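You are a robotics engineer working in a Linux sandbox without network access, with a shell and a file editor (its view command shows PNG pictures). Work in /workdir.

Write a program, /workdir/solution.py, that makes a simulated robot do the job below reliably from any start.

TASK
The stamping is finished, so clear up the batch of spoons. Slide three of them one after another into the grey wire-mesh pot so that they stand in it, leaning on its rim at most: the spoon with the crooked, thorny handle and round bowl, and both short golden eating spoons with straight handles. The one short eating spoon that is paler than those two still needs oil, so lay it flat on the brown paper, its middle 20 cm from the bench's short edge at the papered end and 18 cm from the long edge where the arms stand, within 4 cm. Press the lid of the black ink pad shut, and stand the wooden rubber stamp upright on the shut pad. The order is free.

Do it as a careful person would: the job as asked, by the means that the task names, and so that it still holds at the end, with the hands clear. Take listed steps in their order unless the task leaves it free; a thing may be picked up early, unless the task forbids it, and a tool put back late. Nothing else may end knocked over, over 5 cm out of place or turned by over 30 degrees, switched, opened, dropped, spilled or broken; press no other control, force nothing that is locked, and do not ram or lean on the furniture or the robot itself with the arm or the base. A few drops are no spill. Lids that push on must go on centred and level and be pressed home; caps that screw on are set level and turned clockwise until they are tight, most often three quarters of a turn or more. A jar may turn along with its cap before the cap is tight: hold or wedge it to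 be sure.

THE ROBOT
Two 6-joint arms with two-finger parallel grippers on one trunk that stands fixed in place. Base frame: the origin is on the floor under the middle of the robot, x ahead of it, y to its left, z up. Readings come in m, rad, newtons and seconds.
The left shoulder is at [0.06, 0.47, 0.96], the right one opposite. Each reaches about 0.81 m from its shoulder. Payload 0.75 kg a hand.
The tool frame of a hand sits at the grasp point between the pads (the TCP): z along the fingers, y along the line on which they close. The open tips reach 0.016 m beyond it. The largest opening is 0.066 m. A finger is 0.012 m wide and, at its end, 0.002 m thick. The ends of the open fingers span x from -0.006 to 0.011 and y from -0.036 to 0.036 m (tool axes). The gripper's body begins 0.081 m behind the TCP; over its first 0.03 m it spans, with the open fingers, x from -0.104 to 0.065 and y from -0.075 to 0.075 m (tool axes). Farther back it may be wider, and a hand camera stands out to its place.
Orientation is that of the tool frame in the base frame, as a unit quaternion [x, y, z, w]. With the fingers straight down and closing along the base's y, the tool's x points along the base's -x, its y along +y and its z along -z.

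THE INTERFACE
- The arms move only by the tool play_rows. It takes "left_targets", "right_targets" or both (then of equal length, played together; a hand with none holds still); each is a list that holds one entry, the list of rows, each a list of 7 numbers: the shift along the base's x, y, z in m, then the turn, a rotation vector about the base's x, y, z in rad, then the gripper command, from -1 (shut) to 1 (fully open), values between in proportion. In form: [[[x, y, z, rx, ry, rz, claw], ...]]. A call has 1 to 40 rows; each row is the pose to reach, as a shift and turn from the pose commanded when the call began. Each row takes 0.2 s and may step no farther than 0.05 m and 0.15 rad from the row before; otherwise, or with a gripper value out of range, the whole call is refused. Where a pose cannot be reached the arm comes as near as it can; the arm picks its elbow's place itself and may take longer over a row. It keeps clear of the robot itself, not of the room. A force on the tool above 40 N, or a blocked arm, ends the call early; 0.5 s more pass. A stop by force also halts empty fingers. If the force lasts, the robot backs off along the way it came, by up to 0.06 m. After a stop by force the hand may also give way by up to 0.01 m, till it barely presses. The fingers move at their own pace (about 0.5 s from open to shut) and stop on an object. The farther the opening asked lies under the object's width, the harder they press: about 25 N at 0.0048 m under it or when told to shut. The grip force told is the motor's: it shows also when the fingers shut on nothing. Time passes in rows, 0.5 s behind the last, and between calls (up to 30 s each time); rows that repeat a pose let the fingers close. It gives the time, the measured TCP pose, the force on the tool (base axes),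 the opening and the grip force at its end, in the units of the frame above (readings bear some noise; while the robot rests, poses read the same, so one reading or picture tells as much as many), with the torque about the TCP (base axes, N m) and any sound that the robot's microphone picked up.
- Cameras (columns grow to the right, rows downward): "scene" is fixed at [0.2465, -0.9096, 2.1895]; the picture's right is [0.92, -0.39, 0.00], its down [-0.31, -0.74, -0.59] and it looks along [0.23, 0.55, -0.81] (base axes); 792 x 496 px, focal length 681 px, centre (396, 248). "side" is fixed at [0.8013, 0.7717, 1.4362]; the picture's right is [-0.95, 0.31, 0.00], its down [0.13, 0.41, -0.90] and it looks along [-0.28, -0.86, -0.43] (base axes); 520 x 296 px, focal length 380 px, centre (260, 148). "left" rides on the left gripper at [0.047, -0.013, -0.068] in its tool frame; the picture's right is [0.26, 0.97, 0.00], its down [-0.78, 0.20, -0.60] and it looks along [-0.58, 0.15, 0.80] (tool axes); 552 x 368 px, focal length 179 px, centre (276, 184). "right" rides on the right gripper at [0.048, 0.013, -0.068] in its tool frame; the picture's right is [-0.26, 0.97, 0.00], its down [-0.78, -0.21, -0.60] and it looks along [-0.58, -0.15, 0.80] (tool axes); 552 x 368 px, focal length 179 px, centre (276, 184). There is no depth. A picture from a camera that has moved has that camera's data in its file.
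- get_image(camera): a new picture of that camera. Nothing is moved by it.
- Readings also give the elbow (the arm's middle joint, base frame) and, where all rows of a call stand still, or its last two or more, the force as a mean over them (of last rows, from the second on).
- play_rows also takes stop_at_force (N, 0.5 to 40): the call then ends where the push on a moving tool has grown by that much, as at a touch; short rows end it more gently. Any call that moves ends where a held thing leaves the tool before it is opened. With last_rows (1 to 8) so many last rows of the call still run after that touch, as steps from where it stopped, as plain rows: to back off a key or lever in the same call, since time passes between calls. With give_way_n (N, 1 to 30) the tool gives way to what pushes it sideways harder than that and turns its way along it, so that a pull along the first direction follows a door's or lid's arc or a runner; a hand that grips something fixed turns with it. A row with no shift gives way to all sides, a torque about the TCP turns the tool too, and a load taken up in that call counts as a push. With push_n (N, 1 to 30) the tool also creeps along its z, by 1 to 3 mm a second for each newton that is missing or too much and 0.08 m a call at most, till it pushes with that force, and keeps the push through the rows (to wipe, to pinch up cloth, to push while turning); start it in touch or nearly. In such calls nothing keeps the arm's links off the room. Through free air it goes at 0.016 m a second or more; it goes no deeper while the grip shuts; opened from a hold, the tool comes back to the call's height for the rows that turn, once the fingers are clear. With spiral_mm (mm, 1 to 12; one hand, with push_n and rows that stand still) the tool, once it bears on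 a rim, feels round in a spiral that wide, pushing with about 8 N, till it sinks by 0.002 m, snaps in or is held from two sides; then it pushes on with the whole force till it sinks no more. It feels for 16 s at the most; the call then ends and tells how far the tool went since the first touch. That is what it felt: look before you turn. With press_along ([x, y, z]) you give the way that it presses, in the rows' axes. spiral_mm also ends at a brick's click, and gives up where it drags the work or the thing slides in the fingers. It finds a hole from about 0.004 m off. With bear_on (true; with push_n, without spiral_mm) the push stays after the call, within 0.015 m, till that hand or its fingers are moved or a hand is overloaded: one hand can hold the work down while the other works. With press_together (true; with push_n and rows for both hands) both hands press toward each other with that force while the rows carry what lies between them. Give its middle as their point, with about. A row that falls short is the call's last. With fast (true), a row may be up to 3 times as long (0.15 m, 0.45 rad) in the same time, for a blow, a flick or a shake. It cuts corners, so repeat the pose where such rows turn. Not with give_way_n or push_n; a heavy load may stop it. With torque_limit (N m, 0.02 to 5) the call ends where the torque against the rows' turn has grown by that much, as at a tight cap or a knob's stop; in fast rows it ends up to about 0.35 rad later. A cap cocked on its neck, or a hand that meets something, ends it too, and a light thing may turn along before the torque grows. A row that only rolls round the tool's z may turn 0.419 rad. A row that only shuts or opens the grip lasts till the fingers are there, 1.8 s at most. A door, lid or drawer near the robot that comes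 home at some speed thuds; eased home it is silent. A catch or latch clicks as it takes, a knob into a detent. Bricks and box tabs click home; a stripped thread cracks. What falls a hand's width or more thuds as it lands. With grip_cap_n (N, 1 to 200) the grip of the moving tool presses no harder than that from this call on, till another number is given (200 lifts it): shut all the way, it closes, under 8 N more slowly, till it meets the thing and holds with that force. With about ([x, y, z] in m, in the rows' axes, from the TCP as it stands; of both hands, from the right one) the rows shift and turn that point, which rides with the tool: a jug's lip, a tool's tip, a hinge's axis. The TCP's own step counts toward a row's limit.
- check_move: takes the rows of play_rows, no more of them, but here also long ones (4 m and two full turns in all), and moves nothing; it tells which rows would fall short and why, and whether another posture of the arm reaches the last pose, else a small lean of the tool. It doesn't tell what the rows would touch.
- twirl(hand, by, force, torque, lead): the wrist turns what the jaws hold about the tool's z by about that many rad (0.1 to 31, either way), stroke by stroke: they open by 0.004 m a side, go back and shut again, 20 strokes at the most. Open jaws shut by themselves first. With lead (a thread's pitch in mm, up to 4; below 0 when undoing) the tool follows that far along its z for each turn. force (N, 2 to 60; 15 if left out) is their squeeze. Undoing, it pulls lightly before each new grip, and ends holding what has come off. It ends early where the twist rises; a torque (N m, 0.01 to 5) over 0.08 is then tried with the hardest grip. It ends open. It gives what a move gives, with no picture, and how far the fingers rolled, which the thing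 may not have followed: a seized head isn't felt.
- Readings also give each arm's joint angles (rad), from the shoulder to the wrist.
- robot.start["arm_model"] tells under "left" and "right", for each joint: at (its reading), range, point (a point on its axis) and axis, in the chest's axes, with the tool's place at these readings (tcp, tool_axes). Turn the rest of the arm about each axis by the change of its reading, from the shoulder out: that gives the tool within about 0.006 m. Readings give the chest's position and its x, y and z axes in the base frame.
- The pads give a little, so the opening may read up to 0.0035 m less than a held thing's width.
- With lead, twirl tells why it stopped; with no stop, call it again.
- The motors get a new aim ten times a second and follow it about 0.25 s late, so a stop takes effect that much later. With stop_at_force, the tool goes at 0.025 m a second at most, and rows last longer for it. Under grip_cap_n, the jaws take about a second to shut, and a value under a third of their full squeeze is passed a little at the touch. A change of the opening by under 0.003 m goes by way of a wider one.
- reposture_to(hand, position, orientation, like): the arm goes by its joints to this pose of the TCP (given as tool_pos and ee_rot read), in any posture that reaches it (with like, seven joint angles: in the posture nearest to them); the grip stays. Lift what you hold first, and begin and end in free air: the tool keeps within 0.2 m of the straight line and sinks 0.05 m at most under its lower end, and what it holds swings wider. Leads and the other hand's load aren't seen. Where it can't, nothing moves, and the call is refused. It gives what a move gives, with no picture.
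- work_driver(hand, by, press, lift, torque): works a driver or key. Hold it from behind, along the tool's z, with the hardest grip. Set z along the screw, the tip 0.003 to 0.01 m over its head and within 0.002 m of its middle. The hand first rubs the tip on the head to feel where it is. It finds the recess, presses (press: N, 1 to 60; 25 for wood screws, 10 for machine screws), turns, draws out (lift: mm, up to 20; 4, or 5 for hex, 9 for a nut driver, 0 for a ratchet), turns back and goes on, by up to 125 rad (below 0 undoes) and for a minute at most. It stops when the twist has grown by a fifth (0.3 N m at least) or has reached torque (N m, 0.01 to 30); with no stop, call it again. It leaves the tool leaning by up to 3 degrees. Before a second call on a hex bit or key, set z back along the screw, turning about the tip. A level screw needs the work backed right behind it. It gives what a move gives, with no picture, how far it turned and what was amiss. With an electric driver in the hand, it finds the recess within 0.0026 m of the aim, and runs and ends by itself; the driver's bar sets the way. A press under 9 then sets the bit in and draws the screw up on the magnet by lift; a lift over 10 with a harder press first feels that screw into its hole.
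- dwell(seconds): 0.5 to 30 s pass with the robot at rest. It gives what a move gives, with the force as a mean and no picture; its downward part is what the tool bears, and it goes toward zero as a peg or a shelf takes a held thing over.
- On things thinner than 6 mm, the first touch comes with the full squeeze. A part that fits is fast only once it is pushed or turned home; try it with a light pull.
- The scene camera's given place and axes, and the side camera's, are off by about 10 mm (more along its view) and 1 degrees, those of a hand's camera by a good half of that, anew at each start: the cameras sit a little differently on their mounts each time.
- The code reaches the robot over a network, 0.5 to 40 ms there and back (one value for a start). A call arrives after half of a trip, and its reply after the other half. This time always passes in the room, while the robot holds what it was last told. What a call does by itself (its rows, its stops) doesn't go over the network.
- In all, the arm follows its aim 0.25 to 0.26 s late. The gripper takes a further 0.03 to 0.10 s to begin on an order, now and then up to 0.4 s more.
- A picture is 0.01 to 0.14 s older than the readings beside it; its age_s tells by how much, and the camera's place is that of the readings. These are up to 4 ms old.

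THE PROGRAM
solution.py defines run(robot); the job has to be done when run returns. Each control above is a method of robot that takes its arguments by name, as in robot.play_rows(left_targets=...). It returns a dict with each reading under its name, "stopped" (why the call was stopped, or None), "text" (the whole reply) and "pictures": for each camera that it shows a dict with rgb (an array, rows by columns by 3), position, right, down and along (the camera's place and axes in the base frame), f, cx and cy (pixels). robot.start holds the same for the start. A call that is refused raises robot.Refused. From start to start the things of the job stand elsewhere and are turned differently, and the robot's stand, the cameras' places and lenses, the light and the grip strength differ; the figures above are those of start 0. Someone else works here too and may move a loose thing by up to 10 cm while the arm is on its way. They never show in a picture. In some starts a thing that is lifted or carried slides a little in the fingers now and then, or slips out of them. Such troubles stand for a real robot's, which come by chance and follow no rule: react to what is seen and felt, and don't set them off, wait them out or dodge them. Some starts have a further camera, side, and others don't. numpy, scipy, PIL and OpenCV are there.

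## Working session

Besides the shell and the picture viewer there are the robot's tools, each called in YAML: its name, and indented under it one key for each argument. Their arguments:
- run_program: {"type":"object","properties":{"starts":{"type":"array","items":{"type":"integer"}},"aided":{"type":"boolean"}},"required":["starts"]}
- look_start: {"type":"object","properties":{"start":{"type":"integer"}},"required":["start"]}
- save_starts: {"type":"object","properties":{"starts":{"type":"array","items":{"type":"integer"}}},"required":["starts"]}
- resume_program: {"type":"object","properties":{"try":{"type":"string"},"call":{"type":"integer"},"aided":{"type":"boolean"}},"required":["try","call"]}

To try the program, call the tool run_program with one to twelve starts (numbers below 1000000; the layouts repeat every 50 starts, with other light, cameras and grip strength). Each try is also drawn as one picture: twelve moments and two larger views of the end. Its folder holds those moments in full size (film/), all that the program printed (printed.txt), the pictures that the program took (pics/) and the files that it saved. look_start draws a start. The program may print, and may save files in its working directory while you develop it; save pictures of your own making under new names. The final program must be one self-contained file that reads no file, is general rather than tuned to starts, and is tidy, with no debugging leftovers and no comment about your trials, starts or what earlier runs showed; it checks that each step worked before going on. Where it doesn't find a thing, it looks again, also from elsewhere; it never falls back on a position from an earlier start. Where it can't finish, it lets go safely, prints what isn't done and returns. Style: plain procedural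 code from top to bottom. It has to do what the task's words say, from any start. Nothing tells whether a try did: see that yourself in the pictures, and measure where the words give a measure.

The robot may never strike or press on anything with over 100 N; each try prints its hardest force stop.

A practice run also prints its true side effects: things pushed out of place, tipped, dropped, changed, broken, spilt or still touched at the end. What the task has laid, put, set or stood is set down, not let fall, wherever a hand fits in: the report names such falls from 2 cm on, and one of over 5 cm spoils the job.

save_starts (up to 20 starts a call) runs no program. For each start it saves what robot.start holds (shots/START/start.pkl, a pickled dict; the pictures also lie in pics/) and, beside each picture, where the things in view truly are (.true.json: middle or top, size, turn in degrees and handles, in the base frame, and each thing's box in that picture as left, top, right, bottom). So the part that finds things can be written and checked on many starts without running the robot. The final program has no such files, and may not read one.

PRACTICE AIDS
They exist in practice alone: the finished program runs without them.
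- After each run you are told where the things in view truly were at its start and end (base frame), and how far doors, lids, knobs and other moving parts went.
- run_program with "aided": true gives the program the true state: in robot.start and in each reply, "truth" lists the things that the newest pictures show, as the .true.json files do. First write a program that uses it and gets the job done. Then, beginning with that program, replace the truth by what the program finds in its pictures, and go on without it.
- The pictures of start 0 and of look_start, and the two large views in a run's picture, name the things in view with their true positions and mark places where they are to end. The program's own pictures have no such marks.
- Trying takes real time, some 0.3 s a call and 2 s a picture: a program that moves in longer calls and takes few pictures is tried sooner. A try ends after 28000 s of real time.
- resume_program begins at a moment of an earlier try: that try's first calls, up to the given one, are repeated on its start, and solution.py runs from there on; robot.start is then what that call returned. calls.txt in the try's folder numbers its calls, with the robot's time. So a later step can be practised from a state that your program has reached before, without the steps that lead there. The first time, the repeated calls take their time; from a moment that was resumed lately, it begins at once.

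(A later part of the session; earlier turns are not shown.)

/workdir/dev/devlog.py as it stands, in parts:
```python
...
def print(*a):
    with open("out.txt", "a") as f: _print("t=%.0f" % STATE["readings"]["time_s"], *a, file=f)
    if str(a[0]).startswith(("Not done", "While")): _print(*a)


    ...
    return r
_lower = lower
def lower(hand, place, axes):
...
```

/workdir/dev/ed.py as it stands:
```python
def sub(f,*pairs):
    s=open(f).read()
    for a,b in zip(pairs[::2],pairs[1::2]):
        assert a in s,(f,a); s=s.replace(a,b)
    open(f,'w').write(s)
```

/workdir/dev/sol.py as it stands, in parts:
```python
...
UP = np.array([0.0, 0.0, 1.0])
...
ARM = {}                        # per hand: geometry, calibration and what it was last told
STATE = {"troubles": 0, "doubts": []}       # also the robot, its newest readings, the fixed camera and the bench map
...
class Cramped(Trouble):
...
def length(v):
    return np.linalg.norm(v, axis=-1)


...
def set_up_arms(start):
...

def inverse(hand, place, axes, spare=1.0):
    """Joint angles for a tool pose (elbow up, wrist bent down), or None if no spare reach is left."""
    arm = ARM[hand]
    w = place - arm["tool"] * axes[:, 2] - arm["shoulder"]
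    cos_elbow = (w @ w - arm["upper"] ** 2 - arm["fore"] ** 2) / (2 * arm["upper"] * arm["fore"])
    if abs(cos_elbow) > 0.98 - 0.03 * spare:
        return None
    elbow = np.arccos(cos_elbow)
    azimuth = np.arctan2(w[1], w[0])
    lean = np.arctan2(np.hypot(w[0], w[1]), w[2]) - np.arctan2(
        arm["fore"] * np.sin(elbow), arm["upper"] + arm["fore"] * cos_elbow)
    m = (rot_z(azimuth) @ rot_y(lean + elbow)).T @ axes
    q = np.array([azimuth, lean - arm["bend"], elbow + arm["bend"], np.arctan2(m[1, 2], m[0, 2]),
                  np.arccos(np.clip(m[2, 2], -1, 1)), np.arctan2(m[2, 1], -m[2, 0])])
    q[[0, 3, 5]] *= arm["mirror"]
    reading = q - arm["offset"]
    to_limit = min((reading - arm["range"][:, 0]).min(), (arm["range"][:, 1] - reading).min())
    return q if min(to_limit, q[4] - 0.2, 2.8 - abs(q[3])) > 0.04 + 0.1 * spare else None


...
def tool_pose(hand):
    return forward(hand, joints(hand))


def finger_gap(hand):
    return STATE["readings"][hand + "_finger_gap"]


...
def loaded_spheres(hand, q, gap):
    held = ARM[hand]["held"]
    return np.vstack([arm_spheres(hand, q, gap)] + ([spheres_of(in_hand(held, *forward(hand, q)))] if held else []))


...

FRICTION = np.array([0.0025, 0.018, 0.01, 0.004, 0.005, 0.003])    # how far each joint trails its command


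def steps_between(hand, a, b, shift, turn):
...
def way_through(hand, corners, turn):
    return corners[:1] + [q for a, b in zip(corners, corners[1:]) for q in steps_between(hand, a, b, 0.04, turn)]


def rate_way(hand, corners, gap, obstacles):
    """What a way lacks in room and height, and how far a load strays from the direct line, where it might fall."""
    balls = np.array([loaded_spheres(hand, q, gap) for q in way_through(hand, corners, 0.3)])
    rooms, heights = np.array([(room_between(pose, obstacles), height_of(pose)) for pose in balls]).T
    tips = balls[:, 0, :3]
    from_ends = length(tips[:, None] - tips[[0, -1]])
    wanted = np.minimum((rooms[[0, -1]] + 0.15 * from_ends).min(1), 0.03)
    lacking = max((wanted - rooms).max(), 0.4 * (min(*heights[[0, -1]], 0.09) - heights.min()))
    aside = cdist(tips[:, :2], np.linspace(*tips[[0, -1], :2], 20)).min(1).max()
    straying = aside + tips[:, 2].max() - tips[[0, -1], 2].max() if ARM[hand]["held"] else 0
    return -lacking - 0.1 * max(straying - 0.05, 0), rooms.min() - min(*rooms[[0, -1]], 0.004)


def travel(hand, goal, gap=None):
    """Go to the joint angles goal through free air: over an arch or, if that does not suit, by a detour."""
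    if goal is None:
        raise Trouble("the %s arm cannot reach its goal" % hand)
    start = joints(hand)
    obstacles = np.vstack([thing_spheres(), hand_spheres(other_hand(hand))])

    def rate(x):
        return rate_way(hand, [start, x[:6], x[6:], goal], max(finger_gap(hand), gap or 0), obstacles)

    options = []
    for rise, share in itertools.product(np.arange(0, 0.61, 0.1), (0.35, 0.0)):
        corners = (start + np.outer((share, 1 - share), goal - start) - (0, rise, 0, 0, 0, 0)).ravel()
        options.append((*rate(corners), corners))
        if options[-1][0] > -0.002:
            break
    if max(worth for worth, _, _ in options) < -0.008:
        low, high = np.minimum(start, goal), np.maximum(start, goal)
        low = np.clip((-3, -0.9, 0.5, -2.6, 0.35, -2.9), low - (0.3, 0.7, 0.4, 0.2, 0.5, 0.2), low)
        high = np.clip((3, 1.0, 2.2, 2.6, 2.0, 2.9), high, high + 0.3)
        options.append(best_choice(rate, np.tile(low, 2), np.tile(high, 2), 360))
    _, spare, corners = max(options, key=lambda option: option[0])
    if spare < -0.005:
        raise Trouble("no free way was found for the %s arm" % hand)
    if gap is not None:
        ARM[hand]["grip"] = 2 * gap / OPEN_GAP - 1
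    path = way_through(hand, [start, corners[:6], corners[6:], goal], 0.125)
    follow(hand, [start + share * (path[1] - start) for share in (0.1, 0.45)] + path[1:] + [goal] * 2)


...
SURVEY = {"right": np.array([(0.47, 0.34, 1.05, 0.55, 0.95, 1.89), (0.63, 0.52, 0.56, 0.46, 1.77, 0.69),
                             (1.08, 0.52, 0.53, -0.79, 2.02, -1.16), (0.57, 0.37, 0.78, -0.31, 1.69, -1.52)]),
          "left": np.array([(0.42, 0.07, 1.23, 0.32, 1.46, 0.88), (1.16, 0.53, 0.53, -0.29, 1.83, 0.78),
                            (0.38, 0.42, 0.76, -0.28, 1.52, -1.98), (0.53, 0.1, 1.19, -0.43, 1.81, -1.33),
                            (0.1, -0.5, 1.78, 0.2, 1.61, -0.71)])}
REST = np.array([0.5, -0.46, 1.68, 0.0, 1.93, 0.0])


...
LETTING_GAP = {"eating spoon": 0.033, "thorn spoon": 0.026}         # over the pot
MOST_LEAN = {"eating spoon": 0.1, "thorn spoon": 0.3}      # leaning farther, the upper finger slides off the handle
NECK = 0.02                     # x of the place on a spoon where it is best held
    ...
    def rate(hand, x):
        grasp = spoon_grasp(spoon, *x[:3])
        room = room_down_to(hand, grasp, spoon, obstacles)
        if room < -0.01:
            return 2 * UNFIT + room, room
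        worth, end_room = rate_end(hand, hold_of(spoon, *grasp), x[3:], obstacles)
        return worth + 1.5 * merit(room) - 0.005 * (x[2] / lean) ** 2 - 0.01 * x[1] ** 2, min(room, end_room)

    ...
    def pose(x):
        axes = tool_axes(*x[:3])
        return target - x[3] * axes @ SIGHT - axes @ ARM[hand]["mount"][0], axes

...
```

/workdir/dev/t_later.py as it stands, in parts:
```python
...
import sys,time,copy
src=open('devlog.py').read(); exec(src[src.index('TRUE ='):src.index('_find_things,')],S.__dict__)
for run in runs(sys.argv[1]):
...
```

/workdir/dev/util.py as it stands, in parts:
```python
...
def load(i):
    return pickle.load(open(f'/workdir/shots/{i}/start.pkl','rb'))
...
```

```bash
cd /workdir/dev; python3 - <<'E'
from ed import sub
sub('parts/30_move.py','''    """What a way lacks in room and height, and how far a load strays from the direct line, where it might fall."""
    balls = np.array([loaded_spheres(hand, q, gap) for q in way_through(hand, corners, 0.3)])
''','''    """A way's worth and spare room. It should keep high, and a load near the direct line, since it might fall."""
    path = way_through(hand, corners, 0.3)
    balls = np.array([loaded_spheres(hand, q, gap) for q in path])
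''','''    lacking = max((wanted - rooms).max(), 0.4 * (min(*heights[[0, -1]], 0.09) - heights.min()))
''','''    reaches = np.array([wrist_reach(hand, q) for q in path])
    lacking = max((wanted - rooms).max(), 0.4 * (min(*heights[[0, -1]], 0.09) - heights.min()),
                  0.4 * (min(*reaches[[0, -1]], 0.08) - reaches.min()))
''','''        corners = (start + np.outer((share, 1 - share), goal - start) - (0, rise, 0, 0, 0, 0)).ravel()
        options.append((*rate(corners), corners))
''','''        corners = start + np.outer((share, 1 - share), goal - start)
        corners[:, 1] -= np.clip(corners[:, 1] - REST[1] + 0.1, 0, rise)
        options.append((*rate(corners.ravel()), corners.ravel()))
''','''FRICTION = np.array([0.0025, 0.018, 0.01, 0.004, 0.005, 0.003])    # how far each joint trails its command
''','''FRICTION = np.array([0.0025, 0.018, 0.01, 0.004, 0.005, 0.003])    # how far each joint trails its command
REST = np.array([0.5, -0.46, 1.68, 0.0, 1.93, 0.0])
''')
sub('parts/35_survey.py','''REST = np.array([0.5, -0.46, 1.68, 0.0, 1.93, 0.0])
''','')
sub('parts/10_head.py','''def inverse(hand''','''def wrist_reach(hand, q):
    """How far the wrist stands out from the waist's axis; close to that axis the arm cannot follow a tool pose."""
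    arm = ARM[hand]
    return arm["upper"] * np.sin(q[1] + arm["bend"]) + arm["fore"] * np.sin(q[1] + q[2])


def inverse(hand''')
sub('parts/50_plan.py','"thorn spoon": 0.3}','"thorn spoon": 0.18}')
sub('devlog.py','''_lower = lower''','''_set_gap, _glide = set_gap, glide
def near_truth(hand):
    c = [t for t in STATE["readings"].get("truth") or [] if "centre" in t and ("spoon" in t["name"] or "stamp" in t["name"])]
    t = min(c, key=lambda t: length(t["centre"] - tool_pose(hand)[0]), default=None)
    return t and (np.round(1000 * np.array(t["centre"])).tolist(), t["tilt"], "gap %.1f" % (1000 * finger_gap(hand)))
def set_gap(hand, gap):
    a = near_truth(hand)
    _set_gap(hand, gap)
    if traceback.extract_stack()[-2].name == "pick_up":
        print("  closed", a, near_truth(hand))
def glide(hand, place, axes, *a, **k):
    if traceback.extract_stack()[-2].name == "pick_up" and ARM[hand]["held"]:
        _glide(hand, place - 0.03 * UP, axes); print("  lifted", near_truth(hand))
    _glide(hand, place, axes, *a, **k)
_lower = lower''')
E
./build.sh devlog.py; cat > /tmp/e.py <<'E'
from util import *
import sol as S
st=load(0); S.STATE['readings']=st; S.set_up_arms(st)
print({k:S.ARM['right'][k] for k in ('upper','fore','bend','tool')})
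for q in [S.REST,S.REST-(0,.1,0,0,0,0),S.REST-(0,.3,0,0,0,0),S.REST-(0,.5,0,0,0,0),*S.SURVEY['right'],*S.SURVEY['left']]: print(q,round(S.wrist_reach('right',q),3))
E
python3 - < /tmp/e.py
export OMP_NUM_THREADS=1 OPENBLAS_NUM_THREADS=1; (python3 t_order.py $(seq 0 24) > /tmp/o1.txt 2>&1 & python3 t_order.py $(seq 25 49) > /tmp/o2.txt 2>&1; wait); cat /tmp/o1.txt /tmp/o2.txt | sed -E 's/ (goL|goR|otL|otR)~[0-9]+ \[[^>]*>\[[^]]*\][0-9-]+/ ~/g'
```

```text
{'upper': np.float64(0.30584986512993595), 'fore': np.float64(0.3000453465728139), 'bend': np.float64(0.19596348531474755), 'tool': np.float64(0.19977309628676232)}
[ 0.5  -0.46  1.68  0.    1.93  0.  ] 0.202
[ 0.5  -0.56  1.68  0.    1.93  0.  ] 0.161
[ 0.5  -0.76  1.68  0.    1.93  0.  ] 0.075
[ 0.5  -0.96  1.68  0.    1.93  0.  ] -0.014
[0.47 0.34 1.05 0.55 0.95 1.89] 0.451
[0.63 0.52 0.56 0.46 1.77 0.69] 0.465
[ 1.08  0.52  0.53 -0.79  2.02 -1.16] 0.461
[ 0.57  0.37  0.78 -0.31  1.69 -1.52] 0.438
[0.42 0.07 1.23 0.32 1.46 0.88] 0.37
[ 1.16  0.53  0.53 -0.29  1.83  0.78] 0.465
[ 0.38  0.42  0.76 -0.28  1.52 -1.98] 0.454
[ 0.53  0.1   1.19 -0.43  1.81 -1.33] 0.377
[ 0.1  -0.5   1.78  0.2   1.61 -0.71] 0.196
0 paL15 goL6 otR17 thR14 paR31 stL49 
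1 paL15 ~ goL15 otR15 thR15 paR30 stL43 
2 paL9 goR11 otR18 thR16 paR31 stL32 
3 paL15 goL11 otR17 thR~19 [0.57, 0.59, -0.04, 0.13, -0.0]>[-0.08, -0.03, 0.0]19 thR15 paR25 stL38 
4 paL14 goL16 otR15 thR16 paR21 stL34 
5 paL17 otR16 goL9 thR16 paR19 stL32 
6 paL14 ~ goL15 otR14 thR~18 [0.66, 0.62, -0.04, 0.13, -0.0]>[-0.08, -0.04, -0.01]18 thR15 paR23 stL28 
7 paL15 ~ otR12 goL14 thR~18 [0.48, 0.62, -0.04, 0.13, -0.0]>[-0.09, -0.06, 0.09]18 thR17 paR13 stL44 
8 paL12 goL17 otR15 thR15 paR31 stL38 
9 paL15 otR17 goL18 thL~17 [0.6, 0.63, -0.04, 0.14, -0.0]>[-0.04, 0.09, 0.0]18 thL14 paR22 stL49 
10 paL15 goL15 otR18 thR17 paR32 stL33 
11 paL13 ~ goL16 otR17 thR16 paR31 stL33 
12 paL15 otR16 goL9 thR17 paR19 stL36 
13 paL12 goL13 otR18 thR14 paR32 stL39 
14 paL14 goL12 otR17 thR11 paR30 stL48 
15 paL15 otR15 goL14 thR~19 [0.51, 0.59, -0.04, 0.13, -0.0]>[-0.04, 0.01, 1.4]19 thR14 paR16 stL49 
16 paL16 ~ goL17 otR18 thR16 paR30 stL33 
17 paL9 goL11 otR17 thR16 paR31 stL49 
18 paL15 ~ goL16 otR14 thR15 paR32 stL41 
19 goL15 otR15 thR~18 [0.81, 0.62, -0.04, 0.13, -0.0]>[-0.08, -0.03, 0.0]18 thR14 paR27 paL3 stL40 
20 paL12 goL14 otR16 thR~19 [0.39, 0.59, -0.04, 0.13, -0.0]>[-0.08, -0.03, -0.04]20 thR14 paR25 stL31 
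21 paL14 goL15 otR17 thR14 paR31 stL49 
22 paL13 goL10 otR14 thR16 paR20 stL49 
23 paL15 goL9 otR17 thR14 paR32 stL37 
24 paL15 otR17 goR16 thR13 paR25 stL44 
25 paL14 goL15 otR16 thR10 paR~31 [-0.21, -0.01, -0.0, 0.0, 0.02]>[-0.04, -0.01, -0.04]32 paR4 stL49 
26 paL6 ~ otR16 goL14 thR15 paR29 stL34 
27 ~ goL16 otR14 thR16 paR32 paL2 stL33 
28 paL15 ~ goL16 otR16 thR~19 [0.67, 0.59, -0.04, 0.13, -0.0]>[-0.08, -0.03, 0.0]19 thR14 paR26 stL40 
29 paL15 goL7 otR18 thR10 paR19 stL41 
30 paL14 otR15 goL6 thR17 paR17 stL46 
31 paL15 goL16 otR18 thR16 paR26 stL35 
32 paL15 ~ otR16 goR14 thR~22 [0.55, 0.5, -0.05, 0.14, -0.01]>[-0.05, -0.03, 1.29]22 thR15 paR~31 [0.26, 0.01, -0.0, 0.0, 0.02]>[-0.05, -0.0, 0.0]32 paR22 stL36 
33 paL15 ~ goL15 otR18 thR16 paR31 stL37 
34 paL14 ~ otR16 goL13 thR13 paR31 stL37 
35 paL15 otR16 goL13 thR17 paR21 stL49 
36 paL15 goR16 otR17 thR16 paR17 stL45 
37 paL15 ~ goL15 otR14 thR~18 [0.27, 0.62, -0.04, 0.13, -0.0]>[-0.08, -0.03, -0.0]18 thR15 paR31 stL48 
38 paL15 goL17 otR15 thR15 paR9 stL46 
39 paL10 otR15 goL10 thR17 paR7 stL36 
40 paL11 ~ goL16 otR14 thR10 paR32 stL47 
41 paL13 goL17 otR14 thR16 paR31 stL42 
42 paL15 ~ goL16 otR14 thR15 paR32 stL35 
43 paL15 goL15 otR13 thR14 paR31 stL38 
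44 paL16 goL16 otR15 thR~18 [0.92, 0.62, -0.04, 0.13, -0.0]>[-0.08, -0.03, 0.0]18 thR15 paR27 stL24 
45 paL12 goL11 otR18 thR14 paR31 stL41 
46 paL14 otR10 goL15 thR~18 [0.55, 0.61, -0.05, 0.17, -0.01]>[-0.14, -0.08, 0.78]19 thR16 paR17 stL35 
47 paL16 ~ goL16 otR17 thR11 paR31 stL41 
48 paL15 otR8 ~ goL15 thR~14 [0.5, 0.73, -0.06, 0.23, -0.0]>[-0.09, -0.06, 0.13]15 thR16 paR16 stL49 
49 paL11 otR12 goL13 thR~19 [0.61, 0.59, -0.04, 0.13, -0.0]>[-0.04, -0.0, 1.44]19 thR16 paR11 stL47 
```

run_program:
  starts: [39,44,47,49]
  aided: true

```text
start 39: the program ran to its end; ended at 542 s after 306 calls; force stops 0; side effects: none; picture: runs/033_start39/film.png
truly, at the start (base frame, m): round thorn spoon middle [0.581, -0.17, 0.889], turned 162.0 degrees; brush pot top [0.391, -0.133, 0.884], turned 174.0 degrees; finished eating spoon middle [0.49, 0.06, 0.886], turned 0.0 degrees; finished eating spoon middle [0.49, -0.26, 0.886], turned 0.0 degrees; sanded eating spoon middle [0.49, -0.32, 0.886], turned 0.0 degrees; papered oiling area top [0.73, -0.12, 0.88], turned 90.0 degrees; ink pad lid middle [0.489, 0.091, 0.924], turned to 100.5 degrees (shut 0.0, open 180.0); rubber stamp middle [0.37, 0.274, 0.919], turned -13.0 degrees; ink pad middle [0.495, 0.14, 0.887], turned 172.0 degrees; brush pot middle [0.391, -0.133, 0.929], turned 174.0 degrees; oil pump middle [0.475, 0.4, 1.074], slid to -0.0 (shut 0.0, open 0.013)
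truly, at the end (base frame, m): round thorn spoon middle [0.406, -0.166, 0.971], turned -58.0 degrees; brush pot top [0.39, -0.133, 0.884], turned 175.0 degrees; finished eating spoon middle [0.389, -0.108, 0.963], turned 35.0 degrees; finished eating spoon middle [0.403, -0.128, 0.958], turned 18.0 degrees; sanded eating spoon middle [0.484, -0.173, 0.886], turned 21.0 degrees; papered oiling area top [0.73, -0.12, 0.88], turned 90.0 degrees; ink pad lid middle [0.497, 0.138, 0.895], turned to -0.0 degrees (shut 0.0, open 180.0); rubber stamp middle [0.497, 0.139, 0.936], turned -48.0 degrees; ink pad middle [0.497, 0.139, 0.887], turned 172.0 degrees; oil pump middle [0.475, 0.4, 1.074], slid to -0.0 (shut 0.0, open 0.013); warming plate plug middle [0.365, 0.66, 0.975], turned 90.0 degrees; brush pot middle [0.39, -0.133, 0.929], turned 175.0 degrees; warming plate cord middle [0.401, 0.612, 0.894]; oil warming pan middle [0.605, 0.625, 1.02], turned 90.0 degrees
truly, parts that move: ink pad lid turns from 0 (shut) to 180 (open) degrees: 100.5 at the start, -0 to 100.5 on the way, -0 at the end; oil pump slides from 0 (shut) to 13 (open) mm: -0 at the start, -0 to -0 on the way, -0 at the end

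start 44: the program ran to its end; ended at 531 s after 318 calls; force stops 0; side effects: none; picture: runs/033_start44/film.png
truly, at the start (base frame, m): round thorn spoon middle [0.631, -0.12, 0.889], turned 162.0 degrees; brush pot top [0.443, 0.011, 0.884], turned 161.0 degrees; finished eating spoon middle [0.578, 0.134, 0.886], turned 96.0 degrees; finished eating spoon middle [0.54, -0.21, 0.886], turned 0.0 degrees; sanded eating spoon middle [0.54, -0.27, 0.886], turned 0.0 degrees; papered oiling area top [0.78, -0.07, 0.88], turned 90.0 degrees; ink pad lid middle [0.422, 0.304, 0.924], turned to 100.5 degrees (shut 0.0, open 180.0); rubber stamp middle [0.411, 0.122, 0.919], turned -97.0 degrees; ink pad middle [0.47, 0.315, 0.887], turned 103.0 degrees; brush pot middle [0.443, 0.011, 0.929], turned 161.0 degrees; oil pump middle [0.525, 0.45, 1.074], slid to -0.0 (shut 0.0, open 0.013)
truly, at the end (base frame, m): round thorn spoon middle [0.465, -0.018, 0.974], turned -19.0 degrees; brush pot top [0.444, 0.01, 0.884], turned 162.0 degrees; finished eating spoon middle [0.462, 0.018, 0.962], turned 36.0 degrees; finished eating spoon middle [0.447, 0.027, 0.964], turned 16.0 degrees; sanded eating spoon middle [0.522, -0.119, 0.886], turned 56.0 degrees; papered oiling area top [0.78, -0.07, 0.88], turned 90.0 degrees; ink pad lid middle [0.473, 0.314, 0.895], turned to -0.0 degrees (shut 0.0, open 180.0); rubber stamp middle [0.476, 0.316, 0.936], turned -63.0 degrees; ink pad middle [0.474, 0.314, 0.887], turned 103.0 degrees; oil pump middle [0.525, 0.45, 1.074], slid to -0.0 (shut 0.0, open 0.013)
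truly, parts that move: ink pad lid turns from 0 (shut) to 180 (open) degrees: 100.5 at the start, -0 to 100.5 on the way, -0 at the end; oil pump slides from 0 (shut) to 13 (open) mm: -0 at the start, -0 to -0 on the way, -0 at the end

start 47: the program ran to its end; ended at 454 s after 278 calls; force stops 0; side effects: none; picture: runs/033_start47/film.png
truly, at the start (base frame, m): round thorn spoon middle [0.532, -0.13, 0.889], turned 2.0 degrees; brush pot top [0.379, 0.012, 0.884], turned 163.0 degrees; finished eating spoon middle [0.505, 0.058, 0.886], turned -117.0 degrees; finished eating spoon middle [0.49, -0.209, 0.886], turned 0.0 degrees; sanded eating spoon middle [0.498, -0.276, 0.886], turned -1.0 degrees; papered oiling area top [0.73, -0.07, 0.88], turned 90.0 degrees; ink pad lid middle [0.446, 0.279, 0.924], turned to 100.6 degrees (shut 0.0, open 180.0); rubber stamp middle [0.476, 0.213, 0.919], turned -8.0 degrees; ink pad middle [0.472, 0.321, 0.887], turned 148.0 degrees; brush pot middle [0.379, 0.012, 0.929], turned 163.0 degrees; oil pump middle [0.474, 0.45, 1.074], slid to -0.0 (shut 0.0, open 0.013); oil jar middle [0.687, 0.125, 0.912], turned 52.0 degrees
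truly, at the end (base frame, m): round thorn spoon middle [0.405, -0.014, 0.97], turned -16.0 degrees; brush pot top [0.379, 0.01, 0.884], turned 163.0 degrees; finished eating spoon middle [0.394, 0.012, 0.958], turned -7.0 degrees; finished eating spoon middle [0.393, 0.031, 0.966], turned 30.0 degrees; sanded eating spoon middle [0.478, -0.107, 0.886], turned -117.0 degrees; papered oiling area top [0.73, -0.07, 0.88], turned 90.0 degrees; ink pad lid middle [0.474, 0.32, 0.895], turned to -0.0 degrees (shut 0.0, open 180.0); rubber stamp middle [0.475, 0.319, 0.936], turned 22.0 degrees; ink pad middle [0.475, 0.32, 0.887], turned 148.0 degrees; oil pump middle [0.474, 0.45, 1.074], slid to -0.0 (shut 0.0, open 0.013); warming plate plug middle [0.365, 0.71, 0.975], turned 90.0 degrees; warming plate cord middle [0.4, 0.662, 0.894]
truly, parts that move: ink pad lid turns from 0 (shut) to 180 (open) degrees: 100.6 at the start, -0 to 100.6 on the way, -0 at the end; oil pump slides from 0 (shut) to 13 (open) mm: -0 at the start, -0 to -0 on the way, -0 at the end

start 49: the program ran to its end; ended at 458 s after 276 calls; force stops 0; side effects: none; picture: runs/033_start49/film.png
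truly, at the start (base frame, m): round thorn spoon middle [0.581, -0.07, 0.889], turned 162.0 degrees; brush pot top [0.367, -0.01, 0.884], turned 131.0 degrees; finished eating spoon middle [0.505, 0.152, 0.886], turned 5.0 degrees; finished eating spoon middle [0.49, -0.159, 0.886], turned 0.0 degrees; sanded eating spoon middle [0.521, -0.238, 0.886], turned 5.0 degrees; papered oiling area top [0.73, -0.02, 0.88], turned 90.0 degrees; ink pad lid middle [0.522, 0.242, 0.924], turned to 100.5 degrees (shut 0.0, open 180.0); rubber stamp middle [0.364, 0.319, 0.919], turned 114.0 degrees; ink pad middle [0.5, 0.286, 0.887], turned -153.0 degrees; brush pot middle [0.367, -0.01, 0.929], turned 131.0 degrees; oil pump middle [0.474, 0.5, 1.074], slid to -0.0 (shut 0.0, open 0.013); oil jar middle [0.687, 0.175, 0.912], turned 52.0 degrees
truly, at the end (base frame, m): round thorn spoon middle [0.381, 0.017, 0.988], turned 47.0 degrees; brush pot top [0.372, -0.009, 0.884], turned 128.0 degrees; finished eating spoon middle [0.383, -0.03, 0.965], turned -46.0 degrees; finished eating spoon middle [0.386, -0.01, 0.958], turned -10.0 degrees; sanded eating spoon middle [0.487, -0.064, 0.886], turned 103.0 degrees; papered oiling area top [0.73, -0.02, 0.88], turned 90.0 degrees; ink pad lid middle [0.5, 0.286, 0.895], turned to -0.0 degrees (shut 0.0, open 180.0); rubber stamp middle [0.501, 0.287, 0.936], turned 84.0 degrees; ink pad middle [0.5, 0.286, 0.887], turned -153.0 degrees; oil pump middle [0.474, 0.5, 1.074], slid to -0.0 (shut 0.0, open 0.013); warming plate plug middle [0.365, 0.76, 0.975], turned 90.0 degrees
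truly, parts that move: ink pad lid turns from 0 (shut) to 180 (open) degrees: 100.5 at the start, -0 to 100.5 on the way, -0 at the end; oil pump slides from 0 (shut) to 13 (open) mm: -0 at the start, -0 to -0 on the way, -0 at the end
```

```bash
cd /workdir/runs; for s in 39 44 47 49; do echo "== $s"; grep -v "^t=[0-9]*   fit\|inpot\|feel True\|FOUND\|moved [0-9] mm [0-9.]*$" 033_start$s/out.txt | cut -c1-170; done; grep "inpot" 033_start49/out.txt | tail -7
```

```text
== 39
t=52 PLAN pad left  room 9 [-0.01  0.05  0.32 -3.12]
t=111 PLAN golden spoon right  room 15 [-0.36  0.22 -0.02]
t=135   closed ([491.0, -260.0, 886.0], 0, 'gap 42.2') ([491.0, -259.0, 886.0], 0, 'gap 21.3')
t=136   lifted ([493.0, -262.0, 904.0], 0, 'gap 21.3')
t=150   held gold 0.70[1 -7 0 t80/81] [0.69 0.7 ] moved 2 mm 12 deg gap 22
t=173 PLAN other golden spoon left  room 9 [-0.36 -0.36 -0.04]
t=198   closed ([490.0, 60.0, 886.0], 0, 'gap 42.2') ([491.0, 59.0, 886.0], 2, 'gap 22.0')
t=199   lifted ([488.0, 60.0, 899.0], 1, 'gap 21.9')
t=212   held othe 0.63[1 -8 -2 t79/81] [0.64 0.63] moved 6 mm 11 deg gap 22
t=234 PLAN thorn spoon right  room 13 [ 0.86  0.29 -0.11]
t=260   closed ([581.0, -170.0, 889.0], 0, 'gap 31.8') ([581.0, -171.0, 889.0], 3, 'gap 7.3')
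t=261   lifted ([580.0, -172.0, 902.0], 3, 'gap 7.3')
t=271 Looking again: a move of the right arm ended early: stopped in row 13 (right hand): the held thing left the tool; the commanded pose is now the measured one
t=317   many [('thor', 0.67, [0.68, -0.15])]
t=317 PLAN thorn spoon right  room 15 [ 0.87  0.62 -0.01]
t=365   closed ([679.0, -138.0, 894.0], 3, 'gap 31.8') ([679.0, -141.0, 891.0], 3, 'gap 9.5')
t=366   lifted ([678.0, -139.0, 893.0], 1, 'gap 6.9')
t=381   held thor 0.72[-1 -5 0 t86/86] [0.43 0.72] moved 16 mm 9 deg gap 7
t=400 PLAN pale spoon right  room 10 [-1.   -0.01  0.04]
t=423   closed ([493.0, -321.0, 886.0], 0, 'gap 42.1') ([493.0, -320.0, 886.0], 0, 'gap 21.3')
t=424   lifted ([494.0, -320.0, 905.0], 1, 'gap 21.3')
t=436 PLAN stamp left  room 34 [ 0.16  0.26 -3.14]
t=453   closed ([370.0, 274.0, 919.0], 0, 'gap 66.0') ([370.0, 275.0, 919.0], 1, 'gap 29.1')
t=454   lifted ([370.0, 275.0, 938.0], 1, 'gap 29.1')
t=464   held stam 0.61[2 -8 -2 t1/1] [0.62 0.61] moved 3 mm 1 deg gap 28
t=478   held stam 0.59[2 -6 -1 t2/1] [0.59 0.59] moved 1 mm 2 deg gap 28
== 44
t=50 PLAN pad left  room 15 [0.01 0.28 0.28 3.11]
t=110 PLAN other golden spoon left  room 16 [ 0.83  0.45 -0.02]
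t=127   closed ([578.0, 134.0, 886.0], 0, 'gap 41.9') ([580.0, 134.0, 886.0], 0, 'gap 20.8')
t=128   lifted ([579.0, 133.0, 900.0], 1, 'gap 20.8')
t=141   held othe 0.61[-5 -1 -3 t82/82] [0.62 0.61] moved 4 mm 3 deg gap 21
t=158 PLAN golden spoon right  room 14 [-0.18 -0.11 -0.  ]
t=184   closed ([540.0, -210.0, 886.0], 0, 'gap 42.1') ([540.0, -211.0, 886.0], 1, 'gap 21.6')
t=185   lifted ([540.0, -209.0, 901.0], 1, 'gap 21.6')
t=198   held gold 0.67[-1 -2 1 t77/77] [0.6  0.67] moved 8 mm 11 deg gap 22
t=220 Looking again: the golden spoon is not seen where it should be
t=271   many []
t=271 PLAN thorn spoon right  room -9 [-0.63  0.75 -0.18]
t=271 PLAN thorn spoon right aside room 18 [ 0.94  0.61 -0.04  0.12 -0.  ]
t=308   closed ([631.0, -120.0, 889.0], 0, 'gap 31.9') ([631.0, -122.0, 889.0], 2, 'gap 10.6')
t=309   lifted ([630.0, -120.0, 902.0], 2, 'gap 10.6')
t=321 PLAN thorn spoon right  room 11 [-1.   -0.03 -0.12]
t=340   closed ([544.0, -141.0, 889.0], 0, 'gap 32.7') ([543.0, -142.0, 889.0], 3, 'gap 8.2')
t=341   lifted ([545.0, -143.0, 904.0], 4, 'gap 8.2')
t=355   held thor 0.61[-4 -1 4 t79/79] [0.61 0.61] moved 7 mm 20 deg gap 8
t=367   held thor 0.63[-5 -2 2 t84/85] [0.63 0.63] moved 1 mm 5 deg gap 8
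t=388 PLAN pale spoon right  room 19 [ 0.6  -0.27  0.02]
t=413   closed ([542.0, -269.0, 886.0], 0, 'gap 41.9') ([543.0, -269.0, 886.0], 0, 'gap 21.7')
t=414   lifted ([544.0, -269.0, 898.0], 0, 'gap 21.7')
t=436 PLAN stamp left  room 44 [-1.66  0.12 -3.09]
t=455   closed ([411.0, 122.0, 919.0], 0, 'gap 65.8') ([411.0, 121.0, 919.0], 1, 'gap 28.0')
t=456   lifted ([415.0, 122.0, 935.0], 1, 'gap 28.0')
t=467   held stam 0.49[-4 2 -2 t3/1] [0.47 0.49] moved 3 mm 7 deg gap 28
== 47
t=50 PLAN pad left  room 15 [0.   1.02 0.27 3.14]
t=110 PLAN other golden spoon right  room -11 [ 0.93  0.58 -0.1 ]
t=110 PLAN other golden spoon left aside room 19 [-0.57 -0.57  0.02  0.25  0.01]
t=127   closed ([505.0, 57.0, 886.0], 0, 'gap 42.3') ([506.0, 59.0, 886.0], 0, 'gap 20.5')
t=128   lifted ([503.0, 59.0, 897.0], 1, 'gap 20.5')
t=142 PLAN other golden spoon left  room 16 [0.78 0.15 0.01]
t=164   closed ([362.0, 177.0, 886.0], 0, 'gap 42.2') ([360.0, 177.0, 886.0], 0, 'gap 20.8')
t=166   lifted ([362.0, 177.0, 906.0], 1, 'gap 20.8')
t=184   held othe 0.66[2 -1 2 t79/78] [0.66 0.66] moved 3 mm 10 deg gap 21
t=203 PLAN golden spoon right  room 11 [-0.11  0.02 -0.02]
t=228   closed ([491.0, -210.0, 886.0], 0, 'gap 41.9') ([491.0, -208.0, 886.0], 0, 'gap 21.6')
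t=229   lifted ([491.0, -211.0, 902.0], 0, 'gap 21.6')
t=243   held gold 0.68[2 3 5 t85/83] [0.63 0.68] moved 3 mm 20 deg gap 22
t=267 PLAN thorn spoon right  room 15 [-0.41 -0.38  0.08]
t=286   closed ([533.0, -131.0, 889.0], 0, 'gap 32.0') ([533.0, -131.0, 889.0], 5, 'gap 8.9')
t=287   lifted ([533.0, -131.0, 906.0], 7, 'gap 8.9')
t=298   held thor 0.70[1 1 -1 t79/80] [0.72 0.7 ] moved 3 mm 9 deg gap 9
t=320 PLAN pale spoon right  room 31 [-0.21  0.01  0.  ]
t=340   closed ([500.0, -278.0, 886.0], 0, 'gap 41.4') ([500.0, -281.0, 887.0], 4, 'gap 21.9')
t=341   lifted ([498.0, -276.0, 902.0], 4, 'gap 21.8')
t=355 PLAN stamp left  room 44 [-1.15  0.14  3.14]
t=376   closed ([476.0, 213.0, 919.0], 0, 'gap 65.9') ([475.0, 213.0, 919.0], 0, 'gap 28.0')
t=377   lifted ([477.0, 211.0, 935.0], 0, 'gap 27.9')
t=388   held stam 0.55[2 3 -1] [0.55 0.55] moved 2 mm 4 deg gap 28
== 49
t=51 PLAN pad left  room 11 [-0.01  1.04  0.16  2.07]
t=109 PLAN golden spoon right  room 13 [-0.36 -0.08  0.02]
t=129   closed ([490.0, -159.0, 886.0], 0, 'gap 41.8') ([491.0, -162.0, 887.0], 4, 'gap 22.8')
t=130   lifted ([485.0, -158.0, 903.0], 4, 'gap 22.8')
t=144   held gold 0.65[-3 -0 3 t77/78] [0.65 0.65] moved 5 mm 14 deg gap 23
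t=170 PLAN other golden spoon left  room 10 [-0.84 -0.13 -0.04]
t=193   closed ([507.0, 155.0, 886.0], 0, 'gap 42.2') ([507.0, 157.0, 887.0], 1, 'gap 21.6')
t=194   lifted ([507.0, 155.0, 903.0], 0, 'gap 21.6')
t=207   held othe 0.60[-4 -2 5 t86/84] [0.59 0.6 ] moved 6 mm 15 deg gap 22
t=232 PLAN thorn spoon right  room -1000 [ 0.27 -0.16 -0.17]
t=232 PLAN thorn spoon right aside room 19 [ 0.58  0.58 -0.04  0.13 -0.  ]
t=255   closed ([582.0, -67.0, 889.0], 0, 'gap 31.5') ([582.0, -68.0, 889.0], 0, 'gap 10.6')
t=256   lifted ([583.0, -66.0, 914.0], 1, 'gap 10.6')
t=271 PLAN thorn spoon right  room 12 [ 0.7   0.36 -0.  ]
t=287   closed ([550.0, -77.0, 889.0], 0, 'gap 31.5') ([553.0, -79.0, 889.0], 0, 'gap 8.2')
t=288   lifted ([553.0, -79.0, 898.0], 0, 'gap 8.2')
t=304   held thor 0.67[-5 -1 3 t86/85] [0.66 0.67] moved 7 mm 8 deg gap 8
t=325 PLAN pale spoon right  room 19 [ 0.32 -0.39  0.01]
t=343   closed ([525.0, -236.0, 886.0], 1, 'gap 42.2') ([525.0, -235.0, 886.0], 1, 'gap 20.9')
t=344   lifted ([526.0, -235.0, 901.0], 1, 'gap 20.9')
t=363 PLAN stamp left  room 48 [ 1.89  0.05 -3.11]
t=379   closed ([364.0, 319.0, 919.0], 0, 'gap 65.3') ([363.0, 319.0, 919.0], 2, 'gap 26.7')
t=380   lifted ([364.0, 319.0, 939.0], 2, 'gap 26.7')
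t=392   held stam 0.53[-2 3 -2 t4/2] [0.53 0.53] moved 4 mm 4 deg gap 27
t=232     inpot gold 0.60[-7 -1 -1 t122/55]
t=325     inpot thor 0.62[-9 -3 3 t84/82]
t=325     inpot gold 0.59[-4 -0 1 t55/55]
t=325     inpot othe 0.49[-5 2 4 t85/67]
t=458     inpot thor 0.73[-7 -1 2 t81/82]
t=458     inpot gold 0.63[-6 -1 1 t53/55]
t=458     inpot othe 0.56[-9 -2 3 t67/68]
```

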